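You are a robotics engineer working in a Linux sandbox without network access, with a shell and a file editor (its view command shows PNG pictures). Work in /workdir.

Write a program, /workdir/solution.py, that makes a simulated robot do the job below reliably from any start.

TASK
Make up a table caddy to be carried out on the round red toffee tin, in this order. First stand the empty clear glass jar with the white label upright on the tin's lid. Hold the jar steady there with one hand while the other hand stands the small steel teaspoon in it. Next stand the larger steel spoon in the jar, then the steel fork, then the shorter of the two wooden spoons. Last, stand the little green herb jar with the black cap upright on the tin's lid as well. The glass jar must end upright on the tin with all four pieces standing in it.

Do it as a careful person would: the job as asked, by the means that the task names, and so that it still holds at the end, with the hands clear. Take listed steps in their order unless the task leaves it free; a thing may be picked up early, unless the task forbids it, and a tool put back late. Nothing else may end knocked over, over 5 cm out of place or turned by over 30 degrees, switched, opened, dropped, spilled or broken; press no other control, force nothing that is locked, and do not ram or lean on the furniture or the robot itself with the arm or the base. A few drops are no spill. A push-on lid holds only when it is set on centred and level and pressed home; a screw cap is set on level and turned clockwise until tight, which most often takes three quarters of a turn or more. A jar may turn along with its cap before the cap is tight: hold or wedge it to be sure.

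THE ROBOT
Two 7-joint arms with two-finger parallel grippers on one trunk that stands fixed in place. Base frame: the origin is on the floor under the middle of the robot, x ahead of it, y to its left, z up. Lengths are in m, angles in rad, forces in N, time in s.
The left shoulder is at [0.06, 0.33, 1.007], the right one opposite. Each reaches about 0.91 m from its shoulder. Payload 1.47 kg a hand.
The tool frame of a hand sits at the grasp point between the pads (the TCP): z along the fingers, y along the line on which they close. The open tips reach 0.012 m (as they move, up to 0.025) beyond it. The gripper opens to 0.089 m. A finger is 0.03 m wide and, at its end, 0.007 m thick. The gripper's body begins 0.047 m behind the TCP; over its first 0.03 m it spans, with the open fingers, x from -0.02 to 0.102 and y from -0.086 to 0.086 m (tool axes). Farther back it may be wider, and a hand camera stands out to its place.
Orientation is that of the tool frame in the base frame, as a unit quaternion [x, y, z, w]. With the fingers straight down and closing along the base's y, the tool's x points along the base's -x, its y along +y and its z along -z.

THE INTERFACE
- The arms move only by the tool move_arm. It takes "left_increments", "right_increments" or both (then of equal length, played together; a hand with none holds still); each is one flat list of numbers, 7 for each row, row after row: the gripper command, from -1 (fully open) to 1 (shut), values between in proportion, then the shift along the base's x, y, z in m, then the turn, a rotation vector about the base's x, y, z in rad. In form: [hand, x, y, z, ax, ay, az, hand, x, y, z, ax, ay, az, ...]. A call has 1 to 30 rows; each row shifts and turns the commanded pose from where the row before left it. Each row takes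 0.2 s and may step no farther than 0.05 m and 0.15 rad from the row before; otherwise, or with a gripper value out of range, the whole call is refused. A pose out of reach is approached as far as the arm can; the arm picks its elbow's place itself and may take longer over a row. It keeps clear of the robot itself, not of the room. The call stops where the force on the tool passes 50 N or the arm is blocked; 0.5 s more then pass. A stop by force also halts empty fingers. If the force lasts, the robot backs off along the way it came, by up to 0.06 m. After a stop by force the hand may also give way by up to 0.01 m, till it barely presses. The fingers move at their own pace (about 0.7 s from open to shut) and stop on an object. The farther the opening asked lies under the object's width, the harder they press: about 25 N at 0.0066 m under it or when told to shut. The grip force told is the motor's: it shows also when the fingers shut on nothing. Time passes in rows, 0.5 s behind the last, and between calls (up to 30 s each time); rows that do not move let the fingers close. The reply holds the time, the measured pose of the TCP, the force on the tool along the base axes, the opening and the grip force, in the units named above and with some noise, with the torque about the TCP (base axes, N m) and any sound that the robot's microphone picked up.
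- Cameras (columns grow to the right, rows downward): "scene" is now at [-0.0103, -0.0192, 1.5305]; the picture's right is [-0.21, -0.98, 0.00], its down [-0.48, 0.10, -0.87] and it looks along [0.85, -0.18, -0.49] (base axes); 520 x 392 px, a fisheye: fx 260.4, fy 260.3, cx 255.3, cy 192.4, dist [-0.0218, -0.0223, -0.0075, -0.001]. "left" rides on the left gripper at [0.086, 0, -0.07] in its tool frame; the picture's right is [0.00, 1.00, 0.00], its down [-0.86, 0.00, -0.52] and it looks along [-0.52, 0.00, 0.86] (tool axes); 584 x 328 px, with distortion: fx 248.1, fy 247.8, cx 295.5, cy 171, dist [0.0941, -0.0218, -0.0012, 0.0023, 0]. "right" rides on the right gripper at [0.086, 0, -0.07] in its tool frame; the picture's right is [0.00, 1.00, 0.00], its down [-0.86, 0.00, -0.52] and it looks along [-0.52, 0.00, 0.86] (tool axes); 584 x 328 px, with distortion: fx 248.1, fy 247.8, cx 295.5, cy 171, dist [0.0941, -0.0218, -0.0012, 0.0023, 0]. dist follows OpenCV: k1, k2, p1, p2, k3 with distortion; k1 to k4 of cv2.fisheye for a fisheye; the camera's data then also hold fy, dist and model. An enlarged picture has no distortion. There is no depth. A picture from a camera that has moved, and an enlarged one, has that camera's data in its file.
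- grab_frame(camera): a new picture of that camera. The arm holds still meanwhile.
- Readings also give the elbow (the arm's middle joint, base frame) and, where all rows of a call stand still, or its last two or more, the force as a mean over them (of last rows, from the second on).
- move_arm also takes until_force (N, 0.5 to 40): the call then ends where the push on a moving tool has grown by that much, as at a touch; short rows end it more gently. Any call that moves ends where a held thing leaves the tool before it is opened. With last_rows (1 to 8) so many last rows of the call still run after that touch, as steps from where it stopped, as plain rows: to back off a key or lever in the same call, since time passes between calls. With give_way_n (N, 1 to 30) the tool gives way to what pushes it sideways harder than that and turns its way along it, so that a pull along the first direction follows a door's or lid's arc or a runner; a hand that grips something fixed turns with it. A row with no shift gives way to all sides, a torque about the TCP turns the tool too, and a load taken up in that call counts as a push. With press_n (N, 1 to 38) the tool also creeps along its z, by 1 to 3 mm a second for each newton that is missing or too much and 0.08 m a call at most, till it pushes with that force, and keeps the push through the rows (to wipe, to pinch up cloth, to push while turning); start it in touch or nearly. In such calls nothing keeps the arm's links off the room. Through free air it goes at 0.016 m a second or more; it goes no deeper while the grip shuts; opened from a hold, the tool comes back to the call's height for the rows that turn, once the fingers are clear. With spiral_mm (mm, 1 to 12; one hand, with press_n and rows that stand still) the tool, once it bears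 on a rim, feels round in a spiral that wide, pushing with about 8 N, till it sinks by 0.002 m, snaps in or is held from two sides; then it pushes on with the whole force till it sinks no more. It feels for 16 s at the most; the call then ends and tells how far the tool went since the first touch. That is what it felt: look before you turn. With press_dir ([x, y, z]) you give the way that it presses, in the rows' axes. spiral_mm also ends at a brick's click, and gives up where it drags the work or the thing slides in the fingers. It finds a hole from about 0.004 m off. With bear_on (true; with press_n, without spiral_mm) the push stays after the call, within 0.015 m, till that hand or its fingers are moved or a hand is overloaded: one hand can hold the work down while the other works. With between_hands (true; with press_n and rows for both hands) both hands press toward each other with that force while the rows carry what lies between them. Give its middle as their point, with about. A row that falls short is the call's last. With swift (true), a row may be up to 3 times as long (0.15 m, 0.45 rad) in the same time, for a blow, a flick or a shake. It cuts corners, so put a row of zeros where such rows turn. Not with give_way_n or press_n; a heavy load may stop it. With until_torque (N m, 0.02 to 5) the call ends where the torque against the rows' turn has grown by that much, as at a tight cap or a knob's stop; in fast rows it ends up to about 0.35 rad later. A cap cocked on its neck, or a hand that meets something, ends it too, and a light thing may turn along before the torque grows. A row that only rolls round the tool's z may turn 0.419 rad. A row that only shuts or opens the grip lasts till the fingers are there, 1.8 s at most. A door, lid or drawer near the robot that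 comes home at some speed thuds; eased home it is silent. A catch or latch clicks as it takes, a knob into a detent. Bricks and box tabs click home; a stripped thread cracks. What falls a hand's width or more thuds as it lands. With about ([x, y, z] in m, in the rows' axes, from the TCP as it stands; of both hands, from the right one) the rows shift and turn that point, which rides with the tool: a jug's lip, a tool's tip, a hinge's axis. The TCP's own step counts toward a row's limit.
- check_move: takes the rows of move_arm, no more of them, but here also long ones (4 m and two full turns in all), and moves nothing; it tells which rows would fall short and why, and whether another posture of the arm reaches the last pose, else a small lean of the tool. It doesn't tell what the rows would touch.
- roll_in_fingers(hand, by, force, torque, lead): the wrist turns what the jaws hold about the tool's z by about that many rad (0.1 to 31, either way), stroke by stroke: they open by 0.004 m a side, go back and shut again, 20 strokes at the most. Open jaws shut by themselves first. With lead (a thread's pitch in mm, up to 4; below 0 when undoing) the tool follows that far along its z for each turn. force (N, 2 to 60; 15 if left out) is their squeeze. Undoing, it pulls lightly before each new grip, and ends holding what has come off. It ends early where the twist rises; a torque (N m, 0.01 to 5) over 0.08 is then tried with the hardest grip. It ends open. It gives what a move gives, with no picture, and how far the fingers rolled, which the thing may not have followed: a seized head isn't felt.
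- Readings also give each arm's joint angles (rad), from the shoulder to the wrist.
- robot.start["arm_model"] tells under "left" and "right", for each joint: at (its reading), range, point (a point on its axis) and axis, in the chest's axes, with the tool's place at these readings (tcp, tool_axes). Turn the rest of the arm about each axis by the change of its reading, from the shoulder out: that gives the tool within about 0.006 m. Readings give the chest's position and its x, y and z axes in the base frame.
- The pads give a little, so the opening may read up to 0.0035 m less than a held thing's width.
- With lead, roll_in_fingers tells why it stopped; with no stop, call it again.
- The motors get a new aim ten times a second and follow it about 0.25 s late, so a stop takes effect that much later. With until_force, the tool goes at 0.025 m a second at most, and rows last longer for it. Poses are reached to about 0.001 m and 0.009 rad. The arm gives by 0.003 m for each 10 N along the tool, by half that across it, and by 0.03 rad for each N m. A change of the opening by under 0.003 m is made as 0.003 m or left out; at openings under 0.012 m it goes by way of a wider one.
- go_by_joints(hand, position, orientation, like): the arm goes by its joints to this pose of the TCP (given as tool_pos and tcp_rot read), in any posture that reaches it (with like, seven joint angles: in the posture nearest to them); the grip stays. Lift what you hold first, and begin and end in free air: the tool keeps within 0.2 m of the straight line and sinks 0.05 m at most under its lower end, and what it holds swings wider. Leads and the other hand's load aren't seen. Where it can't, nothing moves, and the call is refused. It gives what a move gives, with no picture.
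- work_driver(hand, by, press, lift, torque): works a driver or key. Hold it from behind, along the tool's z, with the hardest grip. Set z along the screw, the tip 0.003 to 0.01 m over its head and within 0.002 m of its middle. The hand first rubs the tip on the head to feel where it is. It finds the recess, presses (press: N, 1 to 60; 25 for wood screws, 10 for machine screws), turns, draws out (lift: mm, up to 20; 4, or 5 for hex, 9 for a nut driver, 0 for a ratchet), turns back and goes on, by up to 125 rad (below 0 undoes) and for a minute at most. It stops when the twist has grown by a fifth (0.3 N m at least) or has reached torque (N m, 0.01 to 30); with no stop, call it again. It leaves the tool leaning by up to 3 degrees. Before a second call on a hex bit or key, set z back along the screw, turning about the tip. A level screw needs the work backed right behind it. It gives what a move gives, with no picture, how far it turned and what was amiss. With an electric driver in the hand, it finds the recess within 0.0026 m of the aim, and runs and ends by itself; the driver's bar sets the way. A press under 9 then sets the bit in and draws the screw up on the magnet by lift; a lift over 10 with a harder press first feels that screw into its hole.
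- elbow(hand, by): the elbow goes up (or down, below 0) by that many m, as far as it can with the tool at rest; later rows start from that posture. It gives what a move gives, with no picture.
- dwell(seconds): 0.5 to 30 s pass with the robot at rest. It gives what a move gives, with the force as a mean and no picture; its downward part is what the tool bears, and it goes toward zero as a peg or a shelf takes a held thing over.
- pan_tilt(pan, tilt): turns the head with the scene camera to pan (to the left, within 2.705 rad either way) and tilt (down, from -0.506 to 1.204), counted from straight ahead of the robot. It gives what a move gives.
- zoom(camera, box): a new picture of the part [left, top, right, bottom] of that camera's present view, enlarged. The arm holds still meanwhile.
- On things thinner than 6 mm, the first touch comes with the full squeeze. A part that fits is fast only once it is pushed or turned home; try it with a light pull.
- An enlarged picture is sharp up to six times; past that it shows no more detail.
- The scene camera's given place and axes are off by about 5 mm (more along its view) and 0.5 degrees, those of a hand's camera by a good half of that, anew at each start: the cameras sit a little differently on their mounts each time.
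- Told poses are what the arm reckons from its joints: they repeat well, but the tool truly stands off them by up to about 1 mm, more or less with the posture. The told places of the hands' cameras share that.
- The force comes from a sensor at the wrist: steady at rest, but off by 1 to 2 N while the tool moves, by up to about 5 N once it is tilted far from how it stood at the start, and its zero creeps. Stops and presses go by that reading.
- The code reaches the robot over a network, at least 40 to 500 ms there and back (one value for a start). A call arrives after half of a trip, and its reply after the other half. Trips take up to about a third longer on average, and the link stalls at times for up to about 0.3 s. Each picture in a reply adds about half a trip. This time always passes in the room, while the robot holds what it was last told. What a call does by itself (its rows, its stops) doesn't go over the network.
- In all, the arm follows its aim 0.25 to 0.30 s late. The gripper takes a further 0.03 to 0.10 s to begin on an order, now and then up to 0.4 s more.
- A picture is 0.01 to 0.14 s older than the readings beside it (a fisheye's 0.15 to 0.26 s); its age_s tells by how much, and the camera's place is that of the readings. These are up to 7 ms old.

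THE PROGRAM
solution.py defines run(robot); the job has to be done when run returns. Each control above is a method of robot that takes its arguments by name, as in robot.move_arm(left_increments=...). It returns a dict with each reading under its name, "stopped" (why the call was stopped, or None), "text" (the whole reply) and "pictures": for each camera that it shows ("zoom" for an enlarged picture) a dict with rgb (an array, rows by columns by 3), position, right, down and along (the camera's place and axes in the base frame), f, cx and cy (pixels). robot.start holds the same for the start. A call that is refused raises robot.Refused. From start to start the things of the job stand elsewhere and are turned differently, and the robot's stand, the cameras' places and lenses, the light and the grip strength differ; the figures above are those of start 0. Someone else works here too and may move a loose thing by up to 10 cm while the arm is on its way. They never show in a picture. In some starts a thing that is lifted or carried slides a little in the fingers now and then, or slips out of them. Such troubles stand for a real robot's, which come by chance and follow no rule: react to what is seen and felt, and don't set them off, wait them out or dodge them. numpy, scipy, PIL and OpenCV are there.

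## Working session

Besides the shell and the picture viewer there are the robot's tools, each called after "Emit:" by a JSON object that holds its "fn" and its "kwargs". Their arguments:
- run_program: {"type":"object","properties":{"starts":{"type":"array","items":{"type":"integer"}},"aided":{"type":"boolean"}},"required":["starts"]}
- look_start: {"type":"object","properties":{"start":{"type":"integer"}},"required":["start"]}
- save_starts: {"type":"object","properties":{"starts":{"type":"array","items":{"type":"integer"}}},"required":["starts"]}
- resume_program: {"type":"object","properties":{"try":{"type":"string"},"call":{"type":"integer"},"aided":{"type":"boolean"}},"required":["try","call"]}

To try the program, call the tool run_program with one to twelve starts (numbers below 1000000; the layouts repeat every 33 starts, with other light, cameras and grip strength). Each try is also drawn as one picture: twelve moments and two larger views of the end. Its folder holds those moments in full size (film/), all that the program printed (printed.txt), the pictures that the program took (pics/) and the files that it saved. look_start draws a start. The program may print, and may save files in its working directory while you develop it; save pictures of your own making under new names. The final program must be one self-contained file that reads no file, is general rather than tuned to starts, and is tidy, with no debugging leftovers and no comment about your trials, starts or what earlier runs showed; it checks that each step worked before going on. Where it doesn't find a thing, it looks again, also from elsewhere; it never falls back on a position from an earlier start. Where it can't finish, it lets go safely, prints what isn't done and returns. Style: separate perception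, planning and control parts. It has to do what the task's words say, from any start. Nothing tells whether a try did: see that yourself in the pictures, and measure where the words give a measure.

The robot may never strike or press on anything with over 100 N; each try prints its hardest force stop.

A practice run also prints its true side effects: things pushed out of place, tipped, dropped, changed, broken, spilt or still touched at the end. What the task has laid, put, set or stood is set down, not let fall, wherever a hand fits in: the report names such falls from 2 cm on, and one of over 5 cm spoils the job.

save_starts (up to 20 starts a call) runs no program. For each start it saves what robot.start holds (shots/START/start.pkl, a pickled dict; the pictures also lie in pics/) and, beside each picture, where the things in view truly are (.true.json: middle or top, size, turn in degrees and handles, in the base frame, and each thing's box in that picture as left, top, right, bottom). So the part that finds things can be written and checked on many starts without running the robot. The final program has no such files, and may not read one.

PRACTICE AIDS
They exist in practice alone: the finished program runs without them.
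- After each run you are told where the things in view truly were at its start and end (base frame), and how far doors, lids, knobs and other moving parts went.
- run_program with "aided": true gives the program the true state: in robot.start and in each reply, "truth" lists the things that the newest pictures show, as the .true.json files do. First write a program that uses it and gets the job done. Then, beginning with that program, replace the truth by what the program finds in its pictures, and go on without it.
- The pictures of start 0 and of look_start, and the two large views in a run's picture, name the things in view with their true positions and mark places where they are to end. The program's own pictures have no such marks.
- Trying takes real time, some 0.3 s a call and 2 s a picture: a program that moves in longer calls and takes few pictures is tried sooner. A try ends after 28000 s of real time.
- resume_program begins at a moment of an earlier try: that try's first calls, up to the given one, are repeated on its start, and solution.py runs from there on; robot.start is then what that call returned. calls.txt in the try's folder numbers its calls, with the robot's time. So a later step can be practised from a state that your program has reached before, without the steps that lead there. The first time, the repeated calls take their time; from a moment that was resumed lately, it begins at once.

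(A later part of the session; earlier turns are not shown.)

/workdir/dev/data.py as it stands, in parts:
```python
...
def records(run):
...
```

Emit:
{"fn": "run_program", "kwargs": {"starts": [133,148,154,163,137,141,146,157], "aided": true}}

```text
start 133: the program ran to its end; ended at 432 s after 177 calls; force stops 0; side effects: none; picture: runs/021_start133/film.png
truly, at the start (base frame, m): glass jar middle [0.734, -0.186, 0.967], turned -98.0 degrees; tin of toffees middle [0.476, -0.051, 0.949], turned -3.0 degrees; teaspoon middle [0.531, -0.191, 0.917], turned 0.0 degrees; glass jar top [0.734, -0.186, 0.914], turned -98.0 degrees; spoon middle [0.464, 0.25, 0.919], turned 93.0 degrees; fork middle [0.52, 0.2, 0.921], turned -90.0 degrees; short wooden spoon middle [0.39, 0.2, 0.916], turned 0.0 degrees; spice jar middle [0.4, -0.19, 0.959], turned -90.0 degrees; salt lid middle [0.678, -0.062, 1.048], turned -142.0 degrees; salt canister middle [0.678, -0.062, 0.981], turned -142.0 degrees
truly, at the end (base frame, m): glass jar middle [0.504, -0.039, 1.045], turned -97.0 degrees; tin of toffees middle [0.476, -0.051, 0.949], turned -3.0 degrees; teaspoon middle [0.516, -0.043, 1.054], turned -108.0 degrees; glass jar top [0.504, -0.039, 0.992], turned -97.0 degrees; spoon middle [0.516, -0.06, 1.079], turned 121.0 degrees; fork middle [0.515, -0.047, 1.076], turned 130.0 degrees; short wooden spoon middle [0.51, -0.062, 1.105], turned 34.0 degrees; spice jar middle [0.454, -0.101, 1.037], turned -84.0 degrees; front left ring knob middle [0.364, -0.402, 0.812], turned to 0.0 degrees (shut 0.0, open 180.0); scouring sponge middle [0.58, 0.36, 0.924]; front right ring knob middle [0.364, -0.474, 0.812], turned to 0.0 degrees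 (shut 0.0, open 180.0); rear left ring knob middle [0.364, -0.546, 0.812], turned to 0.0 degrees (shut 0.0, open 180.0); apricot middle [0.643, 0.366, 0.949], turned -90.0 degrees; tomato middle [0.654, 0.324, 0.954], turned 110.0 degrees; rear right ring knob middle [0.364, -0.618, 0.812], turned to 0.0 degrees (shut 0.0, open 180.0); tomato middle [0.67, 0.408, 0.955], turned 160.0 degrees
truly, parts that move: hood fan button slides from 0 (shut) to 2 (open) mm: -0 at the start, -0 to -0 on the way, -0 at the end; cutlery drawer slides from 0 (shut) to 370 (open) mm: 0 at the start, 0 to 0 on the way, 0 at the end; front left ring knob turns from 0 (shut) to 180 (open) degrees: 0 at the start, 0 to 0 on the way, 0 at the end; front right ring knob turns from 0 (shut) to 180 (open) degrees: 0 at the start, 0 to 0 on the way, 0 at the end; rear left ring knob turns from 0 (shut) to 180 (open) degrees: 0 at the start, 0 to 0 on the way, 0 at the end; rear right ring knob turns from 0 (shut) to 180 (open) degrees: 0 at the start, 0 to 0 on the way, 0 at the end; oven heat knob turns from 0 (shut) to 220 (open) degrees: 0 at the start, 0 to 0 on the way, 0 at the end; blender button slides from 0 (shut) to 2 (open) mm: -0 at the start, -0 to -0 on the way, -0 at the end
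The caddy is made up.

start 148: the program ran to its end; ended at 473 s after 175 calls; force stops 0; side effects: none; picture: runs/021_start148/film.png
truly, at the start (base frame, m): glass jar middle [0.734, -0.136, 0.967], turned -98.0 degrees; tin of toffees middle [0.48, 0.02, 0.949], turned -90.0 degrees; teaspoon middle [0.53, -0.13, 0.917], turned 0.0 degrees; glass jar top [0.734, -0.136, 0.914], turned -98.0 degrees; spoon middle [0.455, 0.24, 0.919], turned -90.0 degrees; fork middle [0.523, 0.339, 0.921], turned -88.0 degrees; short wooden spoon middle [0.39, 0.25, 0.916], turned 0.0 degrees; spice jar middle [0.367, -0.126, 0.959], turned -5.0 degrees; rear right ring knob middle [0.364, -0.568, 0.812], turned to 0.0 degrees (shut 0.0, open 180.0); oven heat knob middle [0.364, -0.64, 0.812], turned to 0.0 degrees (shut 0.0, open 220.0); rear left ring knob middle [0.364, -0.496, 0.812], turned to 0.0 degrees (shut 0.0, open 180.0); salt lid middle [0.678, -0.012, 1.048], turned -142.0 degrees; oven lamp knob middle [0.364, -0.712, 0.812], turned to 0.0 degrees (shut 0.0, open 60.0); blender plug middle [0.612, 0.157, 0.927], turned -58.0 degrees; front right ring knob middle [0.364, -0.424, 0.812], turned to 0.0 degrees (shut 0.0, open 180.0); cooling rack middle [0.728, -0.547, 0.957], turned -90.0 degrees
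truly, at the end (base frame, m): glass jar middle [0.511, 0.033, 1.045], turned -97.0 degrees; tin of toffees middle [0.48, 0.02, 0.949], turned -90.0 degrees; teaspoon middle [0.525, 0.027, 1.054], turned -114.0 degrees; glass jar top [0.511, 0.033, 0.992], turned -97.0 degrees; spoon middle [0.522, 0.012, 1.077], turned 152.0 degrees; fork middle [0.515, 0.02, 1.076], turned 119.0 degrees; short wooden spoon middle [0.528, 0.014, 1.105], turned 32.0 degrees; spice jar middle [0.462, -0.024, 1.037], turned -1.0 degrees; scouring sponge middle [0.58, 0.412, 0.924]; front right ring knob middle [0.364, -0.424, 0.812], turned to 0.0 degrees (shut 0.0, open 180.0); front left ring knob middle [0.364, -0.352, 0.812], turned to 0.0 degrees (shut 0.0, open 180.0); rear left ring knob middle [0.364, -0.496, 0.812], turned to 0.0 degrees (shut 0.0, open 180.0); rear right ring knob middle [0.364, -0.568, 0.812], turned to 0.0 degrees (shut 0.0, open 180.0); apricot middle [0.643, 0.416, 0.949], turned -90.0 degrees; tomato middle [0.654, 0.374, 0.954], turned 110.0 degrees; tomato middle [0.67, 0.457, 0.955], turned 160.0 degrees
truly, parts that move: rear right ring knob turns from 0 (shut) to 180 (open) degrees: 0 at the start, 0 to 0 on the way, 0 at the end; oven heat knob turns from 0 (shut) to 220 (open) degrees: 0 at the start, 0 to 0 on the way, 0 at the end; rear left ring knob turns from 0 (shut) to 180 (open) degrees: 0 at the start, 0 to 0 on the way, 0 at the end; oven lamp knob turns from 0 (shut) to 60 (open) degrees: 0 at the start, 0 to 0 on the way, 0 at the end; front right ring knob turns from 0 (shut) to 180 (open) degrees: 0 at the start, 0 to 0 on the way, 0 at the end; front left ring knob turns from 0 (shut) to 180 (open) degrees: 0 at the start, 0 to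 0 on the way, 0 at the end; blender button slides from 0 (shut) to 2 (open) mm: -0 at the start, -0 to -0 on the way, -0 at the end; utensil drawer slides from 0 (shut) to 370 (open) mm: 0 at the start, 0 to 0 on the way, 0 at the end
The caddy is made up.

start 154: the program ran to its end; ended at 384 s after 160 calls; force stops 0; side effects: none; picture: runs/021_start154/film.png
truly, at the start (base frame, m): glass jar middle [0.734, -0.186, 0.967], turned -98.0 degrees; tin of toffees middle [0.48, -0.03, 0.949], turned -90.0 degrees; teaspoon middle [0.564, -0.164, 0.917], turned 172.0 degrees; spoon middle [0.455, 0.19, 0.919], turned -90.0 degrees; fork middle [0.543, 0.185, 0.921], turned -90.0 degrees; short wooden spoon middle [0.39, 0.2, 0.916], turned 0.0 degrees; spice jar middle [0.373, -0.192, 0.959], turned -106.0 degrees; hood fan button middle [0.48, -0.3, 1.655], slid to -0.0 (shut 0.0, open 0.002); salt lid middle [0.678, -0.062, 1.048], turned -142.0 degrees; hood light button middle [0.48, -0.36, 1.655], slid to -0.0 (shut 0.0, open 0.002)
truly, at the end (base frame, m): glass jar middle [0.502, 0.007, 1.045], turned -98.0 degrees; tin of toffees middle [0.48, -0.03, 0.949], turned -90.0 degrees; teaspoon middle [0.5, 0.012, 1.052], turned -162.0 degrees; glass jar top [0.502, 0.007, 0.992], turned -98.0 degrees; spoon middle [0.508, -0.006, 1.075], turned 118.0 degrees; fork middle [0.525, 0.01, 1.084], turned 137.0 degrees; short wooden spoon middle [0.505, -0.022, 1.109], turned 28.0 degrees; spice jar middle [0.457, -0.08, 1.037], turned -109.0 degrees; front left ring knob middle [0.364, -0.402, 0.812], turned to 0.0 degrees (shut 0.0, open 180.0); scouring sponge middle [0.58, 0.36, 0.924]; front right ring knob middle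 [0.364, -0.474, 0.812], turned to 0.0 degrees (shut 0.0, open 180.0); rear left ring knob middle [0.364, -0.546, 0.812], turned to 0.0 degrees (shut 0.0, open 180.0); apricot middle [0.643, 0.366, 0.949], turned -90.0 degrees; tomato middle [0.654, 0.324, 0.954], turned 110.0 degrees; tomato middle [0.67, 0.407, 0.955], turned 160.0 degrees; rear right ring knob middle [0.364, -0.618, 0.812], turned to 0.0 degrees (shut 0.0, open 180.0)
truly, parts that move: hood fan button slides from 0 (shut) to 2 (open) mm: -0 at the start, -0 to -0 on the way, -0 at the end; hood light button slides from 0 (shut) to 2 (open) mm: -0 at the start, -0 to -0 on the way, -0 at the end; front left ring knob turns from 0 (shut) to 180 (open) degrees: 0 at the start, 0 to 0 on the way, 0 at the end; front right ring knob turns from 0 (shut) to 180 (open) degrees: 0 at the start, 0 to 0 on the way, 0 at the end; rear left ring knob turns from 0 (shut) to 180 (open) degrees: 0 at the start, 0 to 0 on the way, 0 at the end; rear right ring knob turns from 0 (shut) to 180 (open) degrees: 0 at the start, 0 to 0 on the way, 0 at the end; blender button slides from 0 (shut) to 2 (open) mm: -0 at the start, -0 to -0 on the way, -0 at the end; utensil drawer slides from 0 (shut) to 370 (open) mm: 0 at the start, 0 to 0 on the way, 0 at the end
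The caddy is made up.

start 163: the program ran to its end; ended at 957 s after 365 calls; force stops 0; side effects: none; picture: runs/021_start163/film.png
truly, at the start (base frame, m): glass jar middle [0.734, -0.186, 0.967], turned -98.0 degrees; tin of toffees middle [0.48, -0.03, 0.949], turned -90.0 degrees; teaspoon middle [0.582, -0.198, 0.917], turned -171.0 degrees; glass jar top [0.734, -0.186, 0.914], turned -98.0 degrees; spoon middle [0.455, 0.19, 0.919], turned -90.0 degrees; fork middle [0.52, 0.2, 0.921], turned -90.0 degrees; short wooden spoon middle [0.39, 0.2, 0.916], turned 0.0 degrees; spice jar middle [0.45, -0.158, 0.959], turned 176.0 degrees; blender plug middle [0.612, 0.107, 0.927], turned -58.0 degrees; salt lid middle [0.678, -0.062, 1.048], turned -142.0 degrees; salt canister middle [0.678, -0.062, 0.981], turned -142.0 degrees; scouring sponge middle [0.58, 0.36, 0.924]; tomato middle [0.654, 0.324, 0.954], turned 110.0 degrees; lime middle [0.696, 0.262, 0.96], turned -89.0 degrees; courgette middle [0.731, 0.182, 0.95], turned -90.0 degrees
truly, at the end (base frame, m): glass jar middle [0.505, 0.009, 1.045], turned -94.0 degrees; tin of toffees middle [0.48, -0.03, 0.949], turned -90.0 degrees; teaspoon middle [0.504, 0.03, 1.057], turned 2.0 degrees; glass jar top [0.505, 0.009, 0.992], turned -94.0 degrees; spoon middle [0.513, -0.002, 1.072], turned 130.0 degrees; fork middle [0.501, 0.213, 0.921], turned 132.0 degrees; short wooden spoon middle [0.39, 0.2, 0.916], turned 0.0 degrees; spice jar middle [0.45, -0.158, 0.959], turned 176.0 degrees; front left ring knob middle [0.364, -0.402, 0.812], turned to 0.0 degrees (shut 0.0, open 180.0); scouring sponge middle [0.58, 0.36, 0.924]; front right ring knob middle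 [0.364, -0.474, 0.812], turned to 0.0 degrees (shut 0.0, open 180.0); rear left ring knob middle [0.364, -0.546, 0.812], turned to 0.0 degrees (shut 0.0, open 180.0); apricot middle [0.643, 0.366, 0.949], turned -90.0 degrees; tomato middle [0.654, 0.324, 0.954], turned 110.0 degrees; tomato middle [0.67, 0.407, 0.955], turned 160.0 degrees; rear right ring knob middle [0.364, -0.618, 0.812], turned to 0.0 degrees (shut 0.0, open 180.0)
truly, parts that move: cutlery drawer slides from 0 (shut) to 370 (open) mm: 0 at the start, 0 to 0 on the way, 0 at the end; front left ring knob turns from 0 (shut) to 180 (open) degrees: 0 at the start, 0 to 0 on the way, 0 at the end; front right ring knob turns from 0 (shut) to 180 (open) degrees: 0 at the start, 0 to 0 on the way, 0 at the end; rear left ring knob turns from 0 (shut) to 180 (open) degrees: 0 at the start, 0 to 0 on the way, 0 at the end; rear right ring knob turns from 0 (shut) to 180 (open) degrees: 0 at the start, 0 to 0 on the way, 0 at the end; oven heat knob turns from 0 (shut) to 220 (open) degrees: 0 at the start, 0 to 0 on the way, 0 at the end; blender button slides from 0 (shut) to 2 (open) mm: -0 at the start, -0 to -0 on the way, -0 at the end; utensil drawer slides from 0 (shut) to 370 (open) mm: 0 at the start, 0 to 0 on the way, 0 at the end
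Setback: the fork did not go down to the jar's floor.
Setback: the left hand lost its load.
Setback: the fork did not go down to the jar's floor.
Setback: the fork did not go down to the jar's floor.
Setback: the fork did not go down to the jar's floor.
Setback: the fork did not go down to the jar's floor.
Setback: the fork did not go down to the jar's floor.
Setback: the fork did not go down to the jar's floor.
Setback: the fork did not go down to the jar's floor.
Setback: the fork did not go down to the jar's floor.
Not in place: fork, short wooden spoon, herb jar.

start 137: the program ran to its end; ended at 752 s after 297 calls; force stops 0; side effects: none; picture: runs/021_start137/film.png
truly, at the start (base frame, m): glass jar middle [0.685, -0.196, 0.968], turned 67.0 degrees; tin of toffees middle [0.469, -0.05, 0.949], turned -88.0 degrees; teaspoon middle [0.53, -0.18, 0.917], turned 0.0 degrees; glass jar top [0.685, -0.197, 0.915], turned 67.0 degrees; spoon middle [0.455, 0.19, 0.919], turned -90.0 degrees; fork middle [0.52, 0.2, 0.921], turned -90.0 degrees; short wooden spoon middle [0.39, 0.2, 0.916], turned 0.0 degrees; spice jar middle [0.4, -0.19, 0.959], turned -90.0 degrees; rear right ring knob middle [0.364, -0.618, 0.812], turned to 0.0 degrees (shut 0.0, open 180.0); oven heat knob middle [0.364, -0.69, 0.812], turned to 0.0 degrees (shut 0.0, open 220.0); rear left ring knob middle [0.364, -0.546, 0.812], turned to 0.0 degrees (shut 0.0, open 180.0); oven lamp knob middle [0.364, -0.762, 0.812], turned to 0.0 degrees (shut 0.0, open 60.0); front right ring knob middle [0.364, -0.474, 0.812], turned to 0.0 degrees (shut 0.0, open 180.0); salt lid middle [0.678, -0.062, 1.048], turned -142.0 degrees; blender plug middle [0.612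, 0.107, 0.927], turned -58.0 degrees
truly, at the end (base frame, m): glass jar middle [0.507, -0.04, 1.045], turned 82.0 degrees; tin of toffees middle [0.469, -0.05, 0.949], turned -88.0 degrees; teaspoon middle [0.518, -0.046, 1.054], turned -125.0 degrees; glass jar top [0.507, -0.04, 0.992], turned 82.0 degrees; spoon middle [0.519, -0.058, 1.077], turned 133.0 degrees; fork middle [0.522, -0.034, 1.082], turned 148.0 degrees; short wooden spoon middle [0.513, -0.066, 1.101], turned 21.0 degrees; spice jar middle [0.448, -0.097, 1.037], turned -90.0 degrees; front left ring knob middle [0.364, -0.402, 0.812], turned to 0.0 degrees (shut 0.0, open 180.0); scouring sponge middle [0.58, 0.36, 0.924]; front right ring knob middle [0.364, -0.474, 0.812], turned to 0.0 degrees (shut 0.0, open 180.0); rear left ring knob middle [0.364, -0.546, 0.812], turned to 0.0 degrees (shut 0.0, open 180.0); apricot middle [0.643, 0.366, 0.949], turned -90.0 degrees; tomato middle [0.654, 0.324, 0.954], turned 110.0 degrees; tomato middle [0.67, 0.407, 0.955], turned 160.0 degrees; rear right ring knob middle [0.364, -0.618, 0.812], turned to 0.0 degrees (shut 0.0, open 180.0)
truly, parts that move: rear right ring knob turns from 0 (shut) to 180 (open) degrees: 0 at the start, 0 to 0 on the way, 0 at the end; oven heat knob turns from 0 (shut) to 220 (open) degrees: 0 at the start, 0 to 0 on the way, 0 at the end; rear left ring knob turns from 0 (shut) to 180 (open) degrees: 0 at the start, 0 to 0 on the way, 0 at the end; oven lamp knob turns from 0 (shut) to 60 (open) degrees: 0 at the start, 0 to 0 on the way, 0 at the end; front right ring knob turns from 0 (shut) to 180 (open) degrees: 0 at the start, 0 to 0 on the way, 0 at the end; front left ring knob turns from 0 (shut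) to 180 (open) degrees: 0 at the start, 0 to 0 on the way, 0 at the end; blender button slides from 0 (shut) to 2 (open) mm: -0 at the start, -0 to -0 on the way, -0 at the end; utensil drawer slides from 0 (shut) to 370 (open) mm: 0 at the start, 0 to 0 on the way, 0 at the end
Setback: there is no way to the teaspoon.
Setback: the teaspoon is not where it was seen.
Setback: the teaspoon is not to be seen.
Setback: the right hand lost its load.
The caddy is made up.

start 141: the program ran to its end; ended at 701 s after 285 calls; force stops 0; side effects: none; picture: runs/021_start141/film.png
truly, at the start (base frame, m): glass jar middle [0.643, -0.187, 0.967], turned 103.0 degrees; tin of toffees middle [0.471, -0.049, 0.949], turned -91.0 degrees; teaspoon middle [0.48, -0.18, 0.917], turned 0.0 degrees; glass jar top [0.643, -0.187, 0.914], turned 103.0 degrees; spoon middle [0.405, 0.19, 0.919], turned -90.0 degrees; fork middle [0.47, 0.2, 0.921], turned -90.0 degrees; short wooden spoon middle [0.34, 0.2, 0.916], turned 0.0 degrees; spice jar middle [0.349, -0.203, 0.959], turned 148.0 degrees; salt lid middle [0.628, -0.062, 1.048], turned -142.0 degrees; blender plug middle [0.562, 0.107, 0.927], turned -58.0 degrees; tomato middle [0.707, 0.19, 1.12], turned 61.0 degrees
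truly, at the end (base frame, m): glass jar middle [0.489, -0.009, 1.045], turned 177.0 degrees; tin of toffees middle [0.471, -0.049, 0.949], turned -91.0 degrees; teaspoon middle [0.483, 0.002, 1.053], turned -153.0 degrees; glass jar top [0.489, -0.009, 0.992], turned 177.0 degrees; spoon middle [0.505, -0.031, 1.08], turned 161.0 degrees; fork middle [0.492, -0.023, 1.077], turned 108.0 degrees; short wooden spoon middle [0.503, -0.032, 1.105], turned 29.0 degrees; spice jar middle [0.448, -0.097, 1.037], turned 148.0 degrees; scouring sponge middle [0.53, 0.36, 0.924]; apricot middle [0.593, 0.366, 0.949], turned -90.0 degrees; front left ring knob middle [0.314, -0.402, 0.812], turned to 0.0 degrees (shut 0.0, open 180.0); front right ring knob middle [0.314, -0.474, 0.812], turned to 0.0 degrees (shut 0.0, open 180.0); tomato middle [0.62, 0.408, 0.955], turned 160.0 degrees; tomato middle [0.604, 0.324, 0.954], turned 110.0 degrees; rear left ring knob middle [0.314, -0.546, 0.812], turned to 0.0 degrees (shut 0.0, open 180.0); rear right ring knob middle [0.314, -0.618, 0.812], turned to 0.0 degrees (shut 0.0, open 180.0)
truly, parts that move: hood fan button slides from 0 (shut) to 2 (open) mm: -0 at the start, -0 to -0 on the way, -0 at the end; hood light button slides from 0 (shut) to 2 (open) mm: -0 at the start, -0 to -0 on the way, -0 at the end; front left ring knob turns from 0 (shut) to 180 (open) degrees: 0 at the start, 0 to 0 on the way, 0 at the end; front right ring knob turns from 0 (shut) to 180 (open) degrees: 0 at the start, 0 to 0 on the way, 0 at the end; rear left ring knob turns from 0 (shut) to 180 (open) degrees: 0 at the start, 0 to 0 on the way, 0 at the end; rear right ring knob turns from 0 (shut) to 180 (open) degrees: 0 at the start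, 0 to 0 on the way, 0 at the end; blender button slides from 0 (shut) to 2 (open) mm: -0 at the start, -0 to -0 on the way, -0 at the end; utensil drawer slides from 0 (shut) to 370 (open) mm: 0 at the start, 0 to 0 on the way, 0 at the end
Setback: the left hand met something.
Setback: there is no way to the teaspoon.
Setback: the left hand met something.
Setback: the fingers did not close on the teaspoon's handle.
The caddy is made up.

start 146: the program ran to its end; ended at 559 s after 223 calls; force stops 0; side effects: none; picture: runs/021_start146/film.png
truly, at the start (base frame, m): glass jar middle [0.637, -0.172, 0.967], turned 159.0 degrees; tin of toffees middle [0.43, -0.03, 0.949], turned -90.0 degrees; teaspoon middle [0.48, -0.18, 0.917], turned 0.0 degrees; glass jar top [0.637, -0.172, 0.914], turned 159.0 degrees; spoon middle [0.401, 0.249, 0.919], turned 94.0 degrees; fork middle [0.47, 0.2, 0.921], turned -90.0 degrees; short wooden spoon middle [0.34, 0.2, 0.916], turned 0.0 degrees; spice jar middle [0.371, -0.169, 0.959], turned 31.0 degrees; salt lid middle [0.628, -0.062, 1.048], turned -142.0 degrees; blender plug middle [0.562, 0.107, 0.927], turned -58.0 degrees; tomato middle [0.707, 0.19, 1.12], turned 61.0 degrees
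truly, at the end (base frame, m): glass jar middle [0.45, -0.019, 1.045], turned 179.0 degrees; tin of toffees middle [0.43, -0.03, 0.949], turned -90.0 degrees; teaspoon middle [0.462, -0.031, 1.056], turned -136.0 degrees; glass jar top [0.45, -0.019, 0.992], turned 179.0 degrees; spoon middle [0.456, -0.04, 1.077], turned 147.0 degrees; fork middle [0.453, -0.031, 1.078], turned 106.0 degrees; short wooden spoon middle [0.467, -0.036, 1.106], turned 25.0 degrees; spice jar middle [0.396, -0.063, 1.037], turned 6.0 degrees; scouring sponge middle [0.53, 0.36, 0.924]; apricot middle [0.593, 0.366, 0.949], turned -90.0 degrees; front left ring knob middle [0.314, -0.402, 0.812], turned to 0.0 degrees (shut 0.0, open 180.0); front right ring knob middle [0.314, -0.474, 0.812], turned to 0.0 degrees (shut 0.0, open 180.0); tomato middle [0.62, 0.408, 0.955], turned 160.0 degrees; tomato middle [0.604, 0.324, 0.954], turned 110.0 degrees; rear left ring knob middle [0.314, -0.546, 0.812], turned to 0.0 degrees (shut 0.0, open 180.0); rear right ring knob middle [0.314, -0.618, 0.812], turned to 0.0 degrees (shut 0.0, open 180.0)
truly, parts that move: front left ring knob turns from 0 (shut) to 180 (open) degrees: 0 at the start, 0 to 0 on the way, 0 at the end; front right ring knob turns from 0 (shut) to 180 (open) degrees: 0 at the start, 0 to 0 on the way, 0 at the end; rear left ring knob turns from 0 (shut) to 180 (open) degrees: 0 at the start, 0 to 0 on the way, 0 at the end; rear right ring knob turns from 0 (shut) to 180 (open) degrees: 0 at the start, 0 to 0 on the way, 0 at the end; blender button slides from 0 (shut) to 2 (open) mm: -0 at the start, -0 to -0 on the way, -0 at the end; utensil drawer slides from 0 (shut) to 370 (open) mm: 0 at the start, 0 to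 0 on the way, 0 at the end
Setback: the right hand lost its load.
Setback: the right hand lost its load.
The caddy is made up.

start 157: the program ran to its end; ended at 431 s after 176 calls; force stops 0; side effects: none; picture: runs/021_start157/film.png
truly, at the start (base frame, m): glass jar middle [0.643, -0.186, 0.967], turned -145.0 degrees; tin of toffees middle [0.43, -0.03, 0.949], turned -90.0 degrees; teaspoon middle [0.48, -0.18, 0.917], turned 0.0 degrees; glass jar top [0.643, -0.186, 0.914], turned -145.0 degrees; spoon middle [0.405, 0.19, 0.919], turned -90.0 degrees; fork middle [0.47, 0.2, 0.921], turned -90.0 degrees; short wooden spoon middle [0.34, 0.2, 0.916], turned 0.0 degrees; spice jar middle [0.328, -0.167, 0.959], turned 142.0 degrees; tomato middle [0.707, 0.19, 1.12], turned 61.0 degrees; tomato middle [0.71, 0.251, 1.122], turned 9.0 degrees; blender plug middle [0.562, 0.107, 0.927], turned -58.0 degrees; salt lid middle [0.628, -0.062, 1.048], turned -142.0 degrees; tomato middle [0.604, 0.324, 0.954], turned 110.0 degrees; lime middle [0.646, 0.262, 0.96], turned -89.0 degrees; scouring sponge middle [0.53, 0.36, 0.924]; tomato middle [0.735, 0.316, 1.121], turned -40.0 degrees
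truly, at the end (base frame, m): glass jar middle [0.461, -0.003, 1.045], turned -159.0 degrees; tin of toffees middle [0.43, -0.03, 0.949], turned -90.0 degrees; teaspoon middle [0.474, -0.014, 1.055], turned -126.0 degrees; glass jar top [0.461, -0.003, 0.992], turned -159.0 degrees; spoon middle [0.475, -0.021, 1.077], turned 169.0 degrees; fork middle [0.464, -0.016, 1.077], turned 111.0 degrees; short wooden spoon middle [0.475, -0.024, 1.107], turned 30.0 degrees; spice jar middle [0.406, -0.081, 1.037], turned 131.0 degrees; scouring sponge middle [0.53, 0.36, 0.924]; apricot middle [0.593, 0.366, 0.949], turned -90.0 degrees; front left ring knob middle [0.314, -0.402, 0.812], turned to 0.0 degrees (shut 0.0, open 180.0); front right ring knob middle [0.314, -0.474, 0.812], turned to 0.0 degrees (shut 0.0, open 180.0); tomato middle [0.62, 0.407, 0.955], turned 160.0 degrees; tomato middle [0.604, 0.324, 0.954], turned 110.0 degrees; rear left ring knob middle [0.314, -0.546, 0.812], turned to 0.0 degrees (shut 0.0, open 180.0); rear right ring knob middle [0.314, -0.618, 0.812], turned to 0.0 degrees (shut 0.0, open 180.0)
truly, parts that move: front left ring knob turns from 0 (shut) to 180 (open) degrees: 0 at the start, 0 to 0 on the way, 0 at the end; front right ring knob turns from 0 (shut) to 180 (open) degrees: 0 at the start, 0 to 0 on the way, 0 at the end; rear left ring knob turns from 0 (shut) to 180 (open) degrees: 0 at the start, 0 to 0 on the way, 0 at the end; rear right ring knob turns from 0 (shut) to 180 (open) degrees: 0 at the start, 0 to 0 on the way, 0 at the end; blender button slides from 0 (shut) to 2 (open) mm: -0 at the start, -0 to -0 on the way, -0 at the end; utensil drawer slides from 0 (shut) to 370 (open) mm: 0 at the start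, 0 to 0 on the way, 0 at the end
The caddy is made up.
```

```bash
cd /workdir/dev; python3 lg.py 021_start163 45 170 "glass jar" | grep -v "park\|go_over\|set_op\|hover_ove\|creep\|hand_view" | awk '!/zoom/ || !s[$5 $6 $7]++' | cut -c1-130; python3 - <<'EOF'
from data import *
R=[r for r in records('021_start163') if r['cam']=='scene' and ('look_at_lid' in r['fn'])]
print([(r['n'],r['fn'][3:5]) for r in R][:22])
EOF
```

```text
48 move_a go<steady_gl t151 L(0.508 0.132 1.114| -95 85) g88.8 F[-1, 0, 0]
49 elbow raise_elb<steady_gl t152 L(0.507 0.133 1.114| -95 85) g88.8 F[-1, 0, 0]
50 move_a go<steady_gl t154 L(0.501 0.072 1.034| -96 85) g88.8 F[-1, 0, 0]
51 zoom zoom<close_up [glass [0.493, -0.003, 1.045] -95]
58 move_a feel<pinch_pie t176 R(0.629 -0.190 0.935|  10 -0) g29.7 F[0, 0, 1] STOP stopped in row 6 (right hand
60 move_a go<pick_up_p t180 R(0.628 -0.190 1.023|  10 -0) g8.9 F[0, 0, -1]
61 move_a go<pick_up_p t183 R(0.504 -0.215 1.026|  54  0) g8.4 F[0, 0, 0]
62 zoom zoom<close_up [glass [0.494, -0.004, 1.045] -95]
63 move_a go<bring_to_ t187 R(0.501 0.008 1.197|  62 76) g8.4 F[1, -1, 0]
65 move_a feel<lower_int t193 R(0.493 -0.006 1.110|  62 78) g8.4 F[1, -1, 1] STOP stopped in row 7 (right hand
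83 move_a feel<pinch_pie t240 L(0.456 0.231 0.935|  90 -0) g29.7 F[0, 0, 1] STOP stopped in row 6 (left hand)
85 move_a go<pick_up_p t244 L(0.456 0.231 1.024|  90 -0) g11.1 F[0, 0, 0]
86 move_a go<pick_up_p t249 L(0.504 0.230 1.025| -39  0) g11.1 F[0, 0, 0]
88 move_a go<bring_to_ t254 L(0.502 -0.019 1.216| -62 77) g11.1 F[-1, 0, -1]
90 move_a feel<lower_int t260 L(0.494 -0.002 1.128| -62 82) g11.1 F[-1, 0, 0] STOP stopped in row 7 (left hand)
95 zoom zoom<close_up [glass [0.504, 0.007, 1.045] -95]
105 move_a feel<pinch_pie t298 L(0.521 0.239 0.935|  90 -0) g30.5 F[0, 0, 1] STOP stopped in row 6 (left hand)
107 move_a go<pick_up_p t302 L(0.521 0.239 1.025|  90 -0) g10.5 F[0, 0, -1]
108 move_a go<pick_up_p t306 L(0.519 0.242 1.025| -39  0) g10.5 F[0, 0, -1]
110 move_a go<bring_to_ t312 L(0.516 -0.009 1.218| -62 78) g10.5 F[-1, 0, -1]
112 move_a feel<lower_int t315 L(0.515 -0.004 1.196| -62 75) g10.5 F[0, 0, 0] STOP stopped in row 3 (left hand)
113 move_a go<lower_int t317 L(0.529 -0.008 1.231| -62 75) g10.5 F[-1, 0, -1]
114 move_a feel<lower_int t320 L(0.522 0.001 1.195| -62 75) g10.0 F[0, 0, -1] STOP stopped in row 3 (left hand)
115 move_a go<lower_int t321 L(0.510 -0.017 1.232| -62 75) g10.0 F[0, 0, -1]
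116 move_a feel<lower_int t324 L(0.506 -0.010 1.195| -62 75) g10.0 F[-1, 0, 0] STOP stopped in row 3 (left hand)
134 move_a feel<pinch_pie t382 L(0.522 0.240 0.935|  89  0) g29.7 F[0, 0, 0] STOP stopped in row 6 (left hand)
136 move_a go<pick_up_p t385 L(0.522 0.240 1.011|  89 -0) g0.0 F[0, 0, 0] STOP stopped in row 5 (left hand)
149 move_a feel<pinch_pie t421 L(0.524 0.243 0.937|  88  9) g30.5 F[0, 0, 1] STOP stopped in row 6 (left hand)
151 move_a go<pick_up_p t424 L(0.523 0.244 1.026|  88  9) g10.0 F[0, 0, -1]
152 move_a go<pick_up_p t429 L(0.518 0.245 1.028| -39  8) g10.0 F[0, 0, -1]
154 move_a go<bring_to_ t434 L(0.516 -0.007 1.215| -62 87) g10.0 F[-1, 0, -1]
156 move_a feel<lower_int t438 L(0.512 -0.001 1.192| -62 86) g10.0 F[-1, 0, 0] STOP stopped in row 2 (left hand)
157 move_a go<lower_int t439 L(0.524 -0.002 1.215| -62 86) g10.0 F[-1, 0, -1]
158 move_a feel<lower_int t441 L(0.521 0.004 1.191| -62 86) g10.0 F[0, 0, 0] STOP stopped in row 2 (left hand)
159 move_a go<lower_int t443 L(0.507 -0.013 1.216| -62 86) g10.0 F[0, 0, -1]
160 move_a feel<lower_int t445 L(0.505 -0.005 1.192| -62 86) g10.0 F[0, 0, -1] STOP stopped in row 2 (left hand)
[(7, ['look_at_lid', 'survey']), (14, ['look_at_lid', 'survey']), (41, ['look_at_lid', 'survey']), (51, ['look_at_lid', 'steady_glass']), (62, ['look_at_lid', 'look_at_glass']), (64, ['look_at_lid', 'look_at_glass']), (76, ['look_at_lid', 'survey']), (87, ['look_at_lid', 'look_at_glass']), (89, ['look_at_lid', 'look_at_glass']), (97, ['look_at_lid', 'survey']), (109, ['look_at_lid', 'look_at_glass']), (111, ['look_at_lid', 'look_at_glass']), (126, ['look_at_lid', 'survey']), (141, ['look_at_lid', 'survey']), (153, ['look_at_lid', 'look_at_glass']), (155, ['look_at_lid', 'look_at_glass']), (168, ['look_at_lid', 'survey']), (180,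 ['look_at_lid', 'look_at_glass']), (182, ['look_at_lid', 'look_at_glass']), (196, ['look_at_lid', 'survey']), (208, ['look_at_lid', 'look_at_glass']), (210, ['look_at_lid', 'look_at_glass'])]
```

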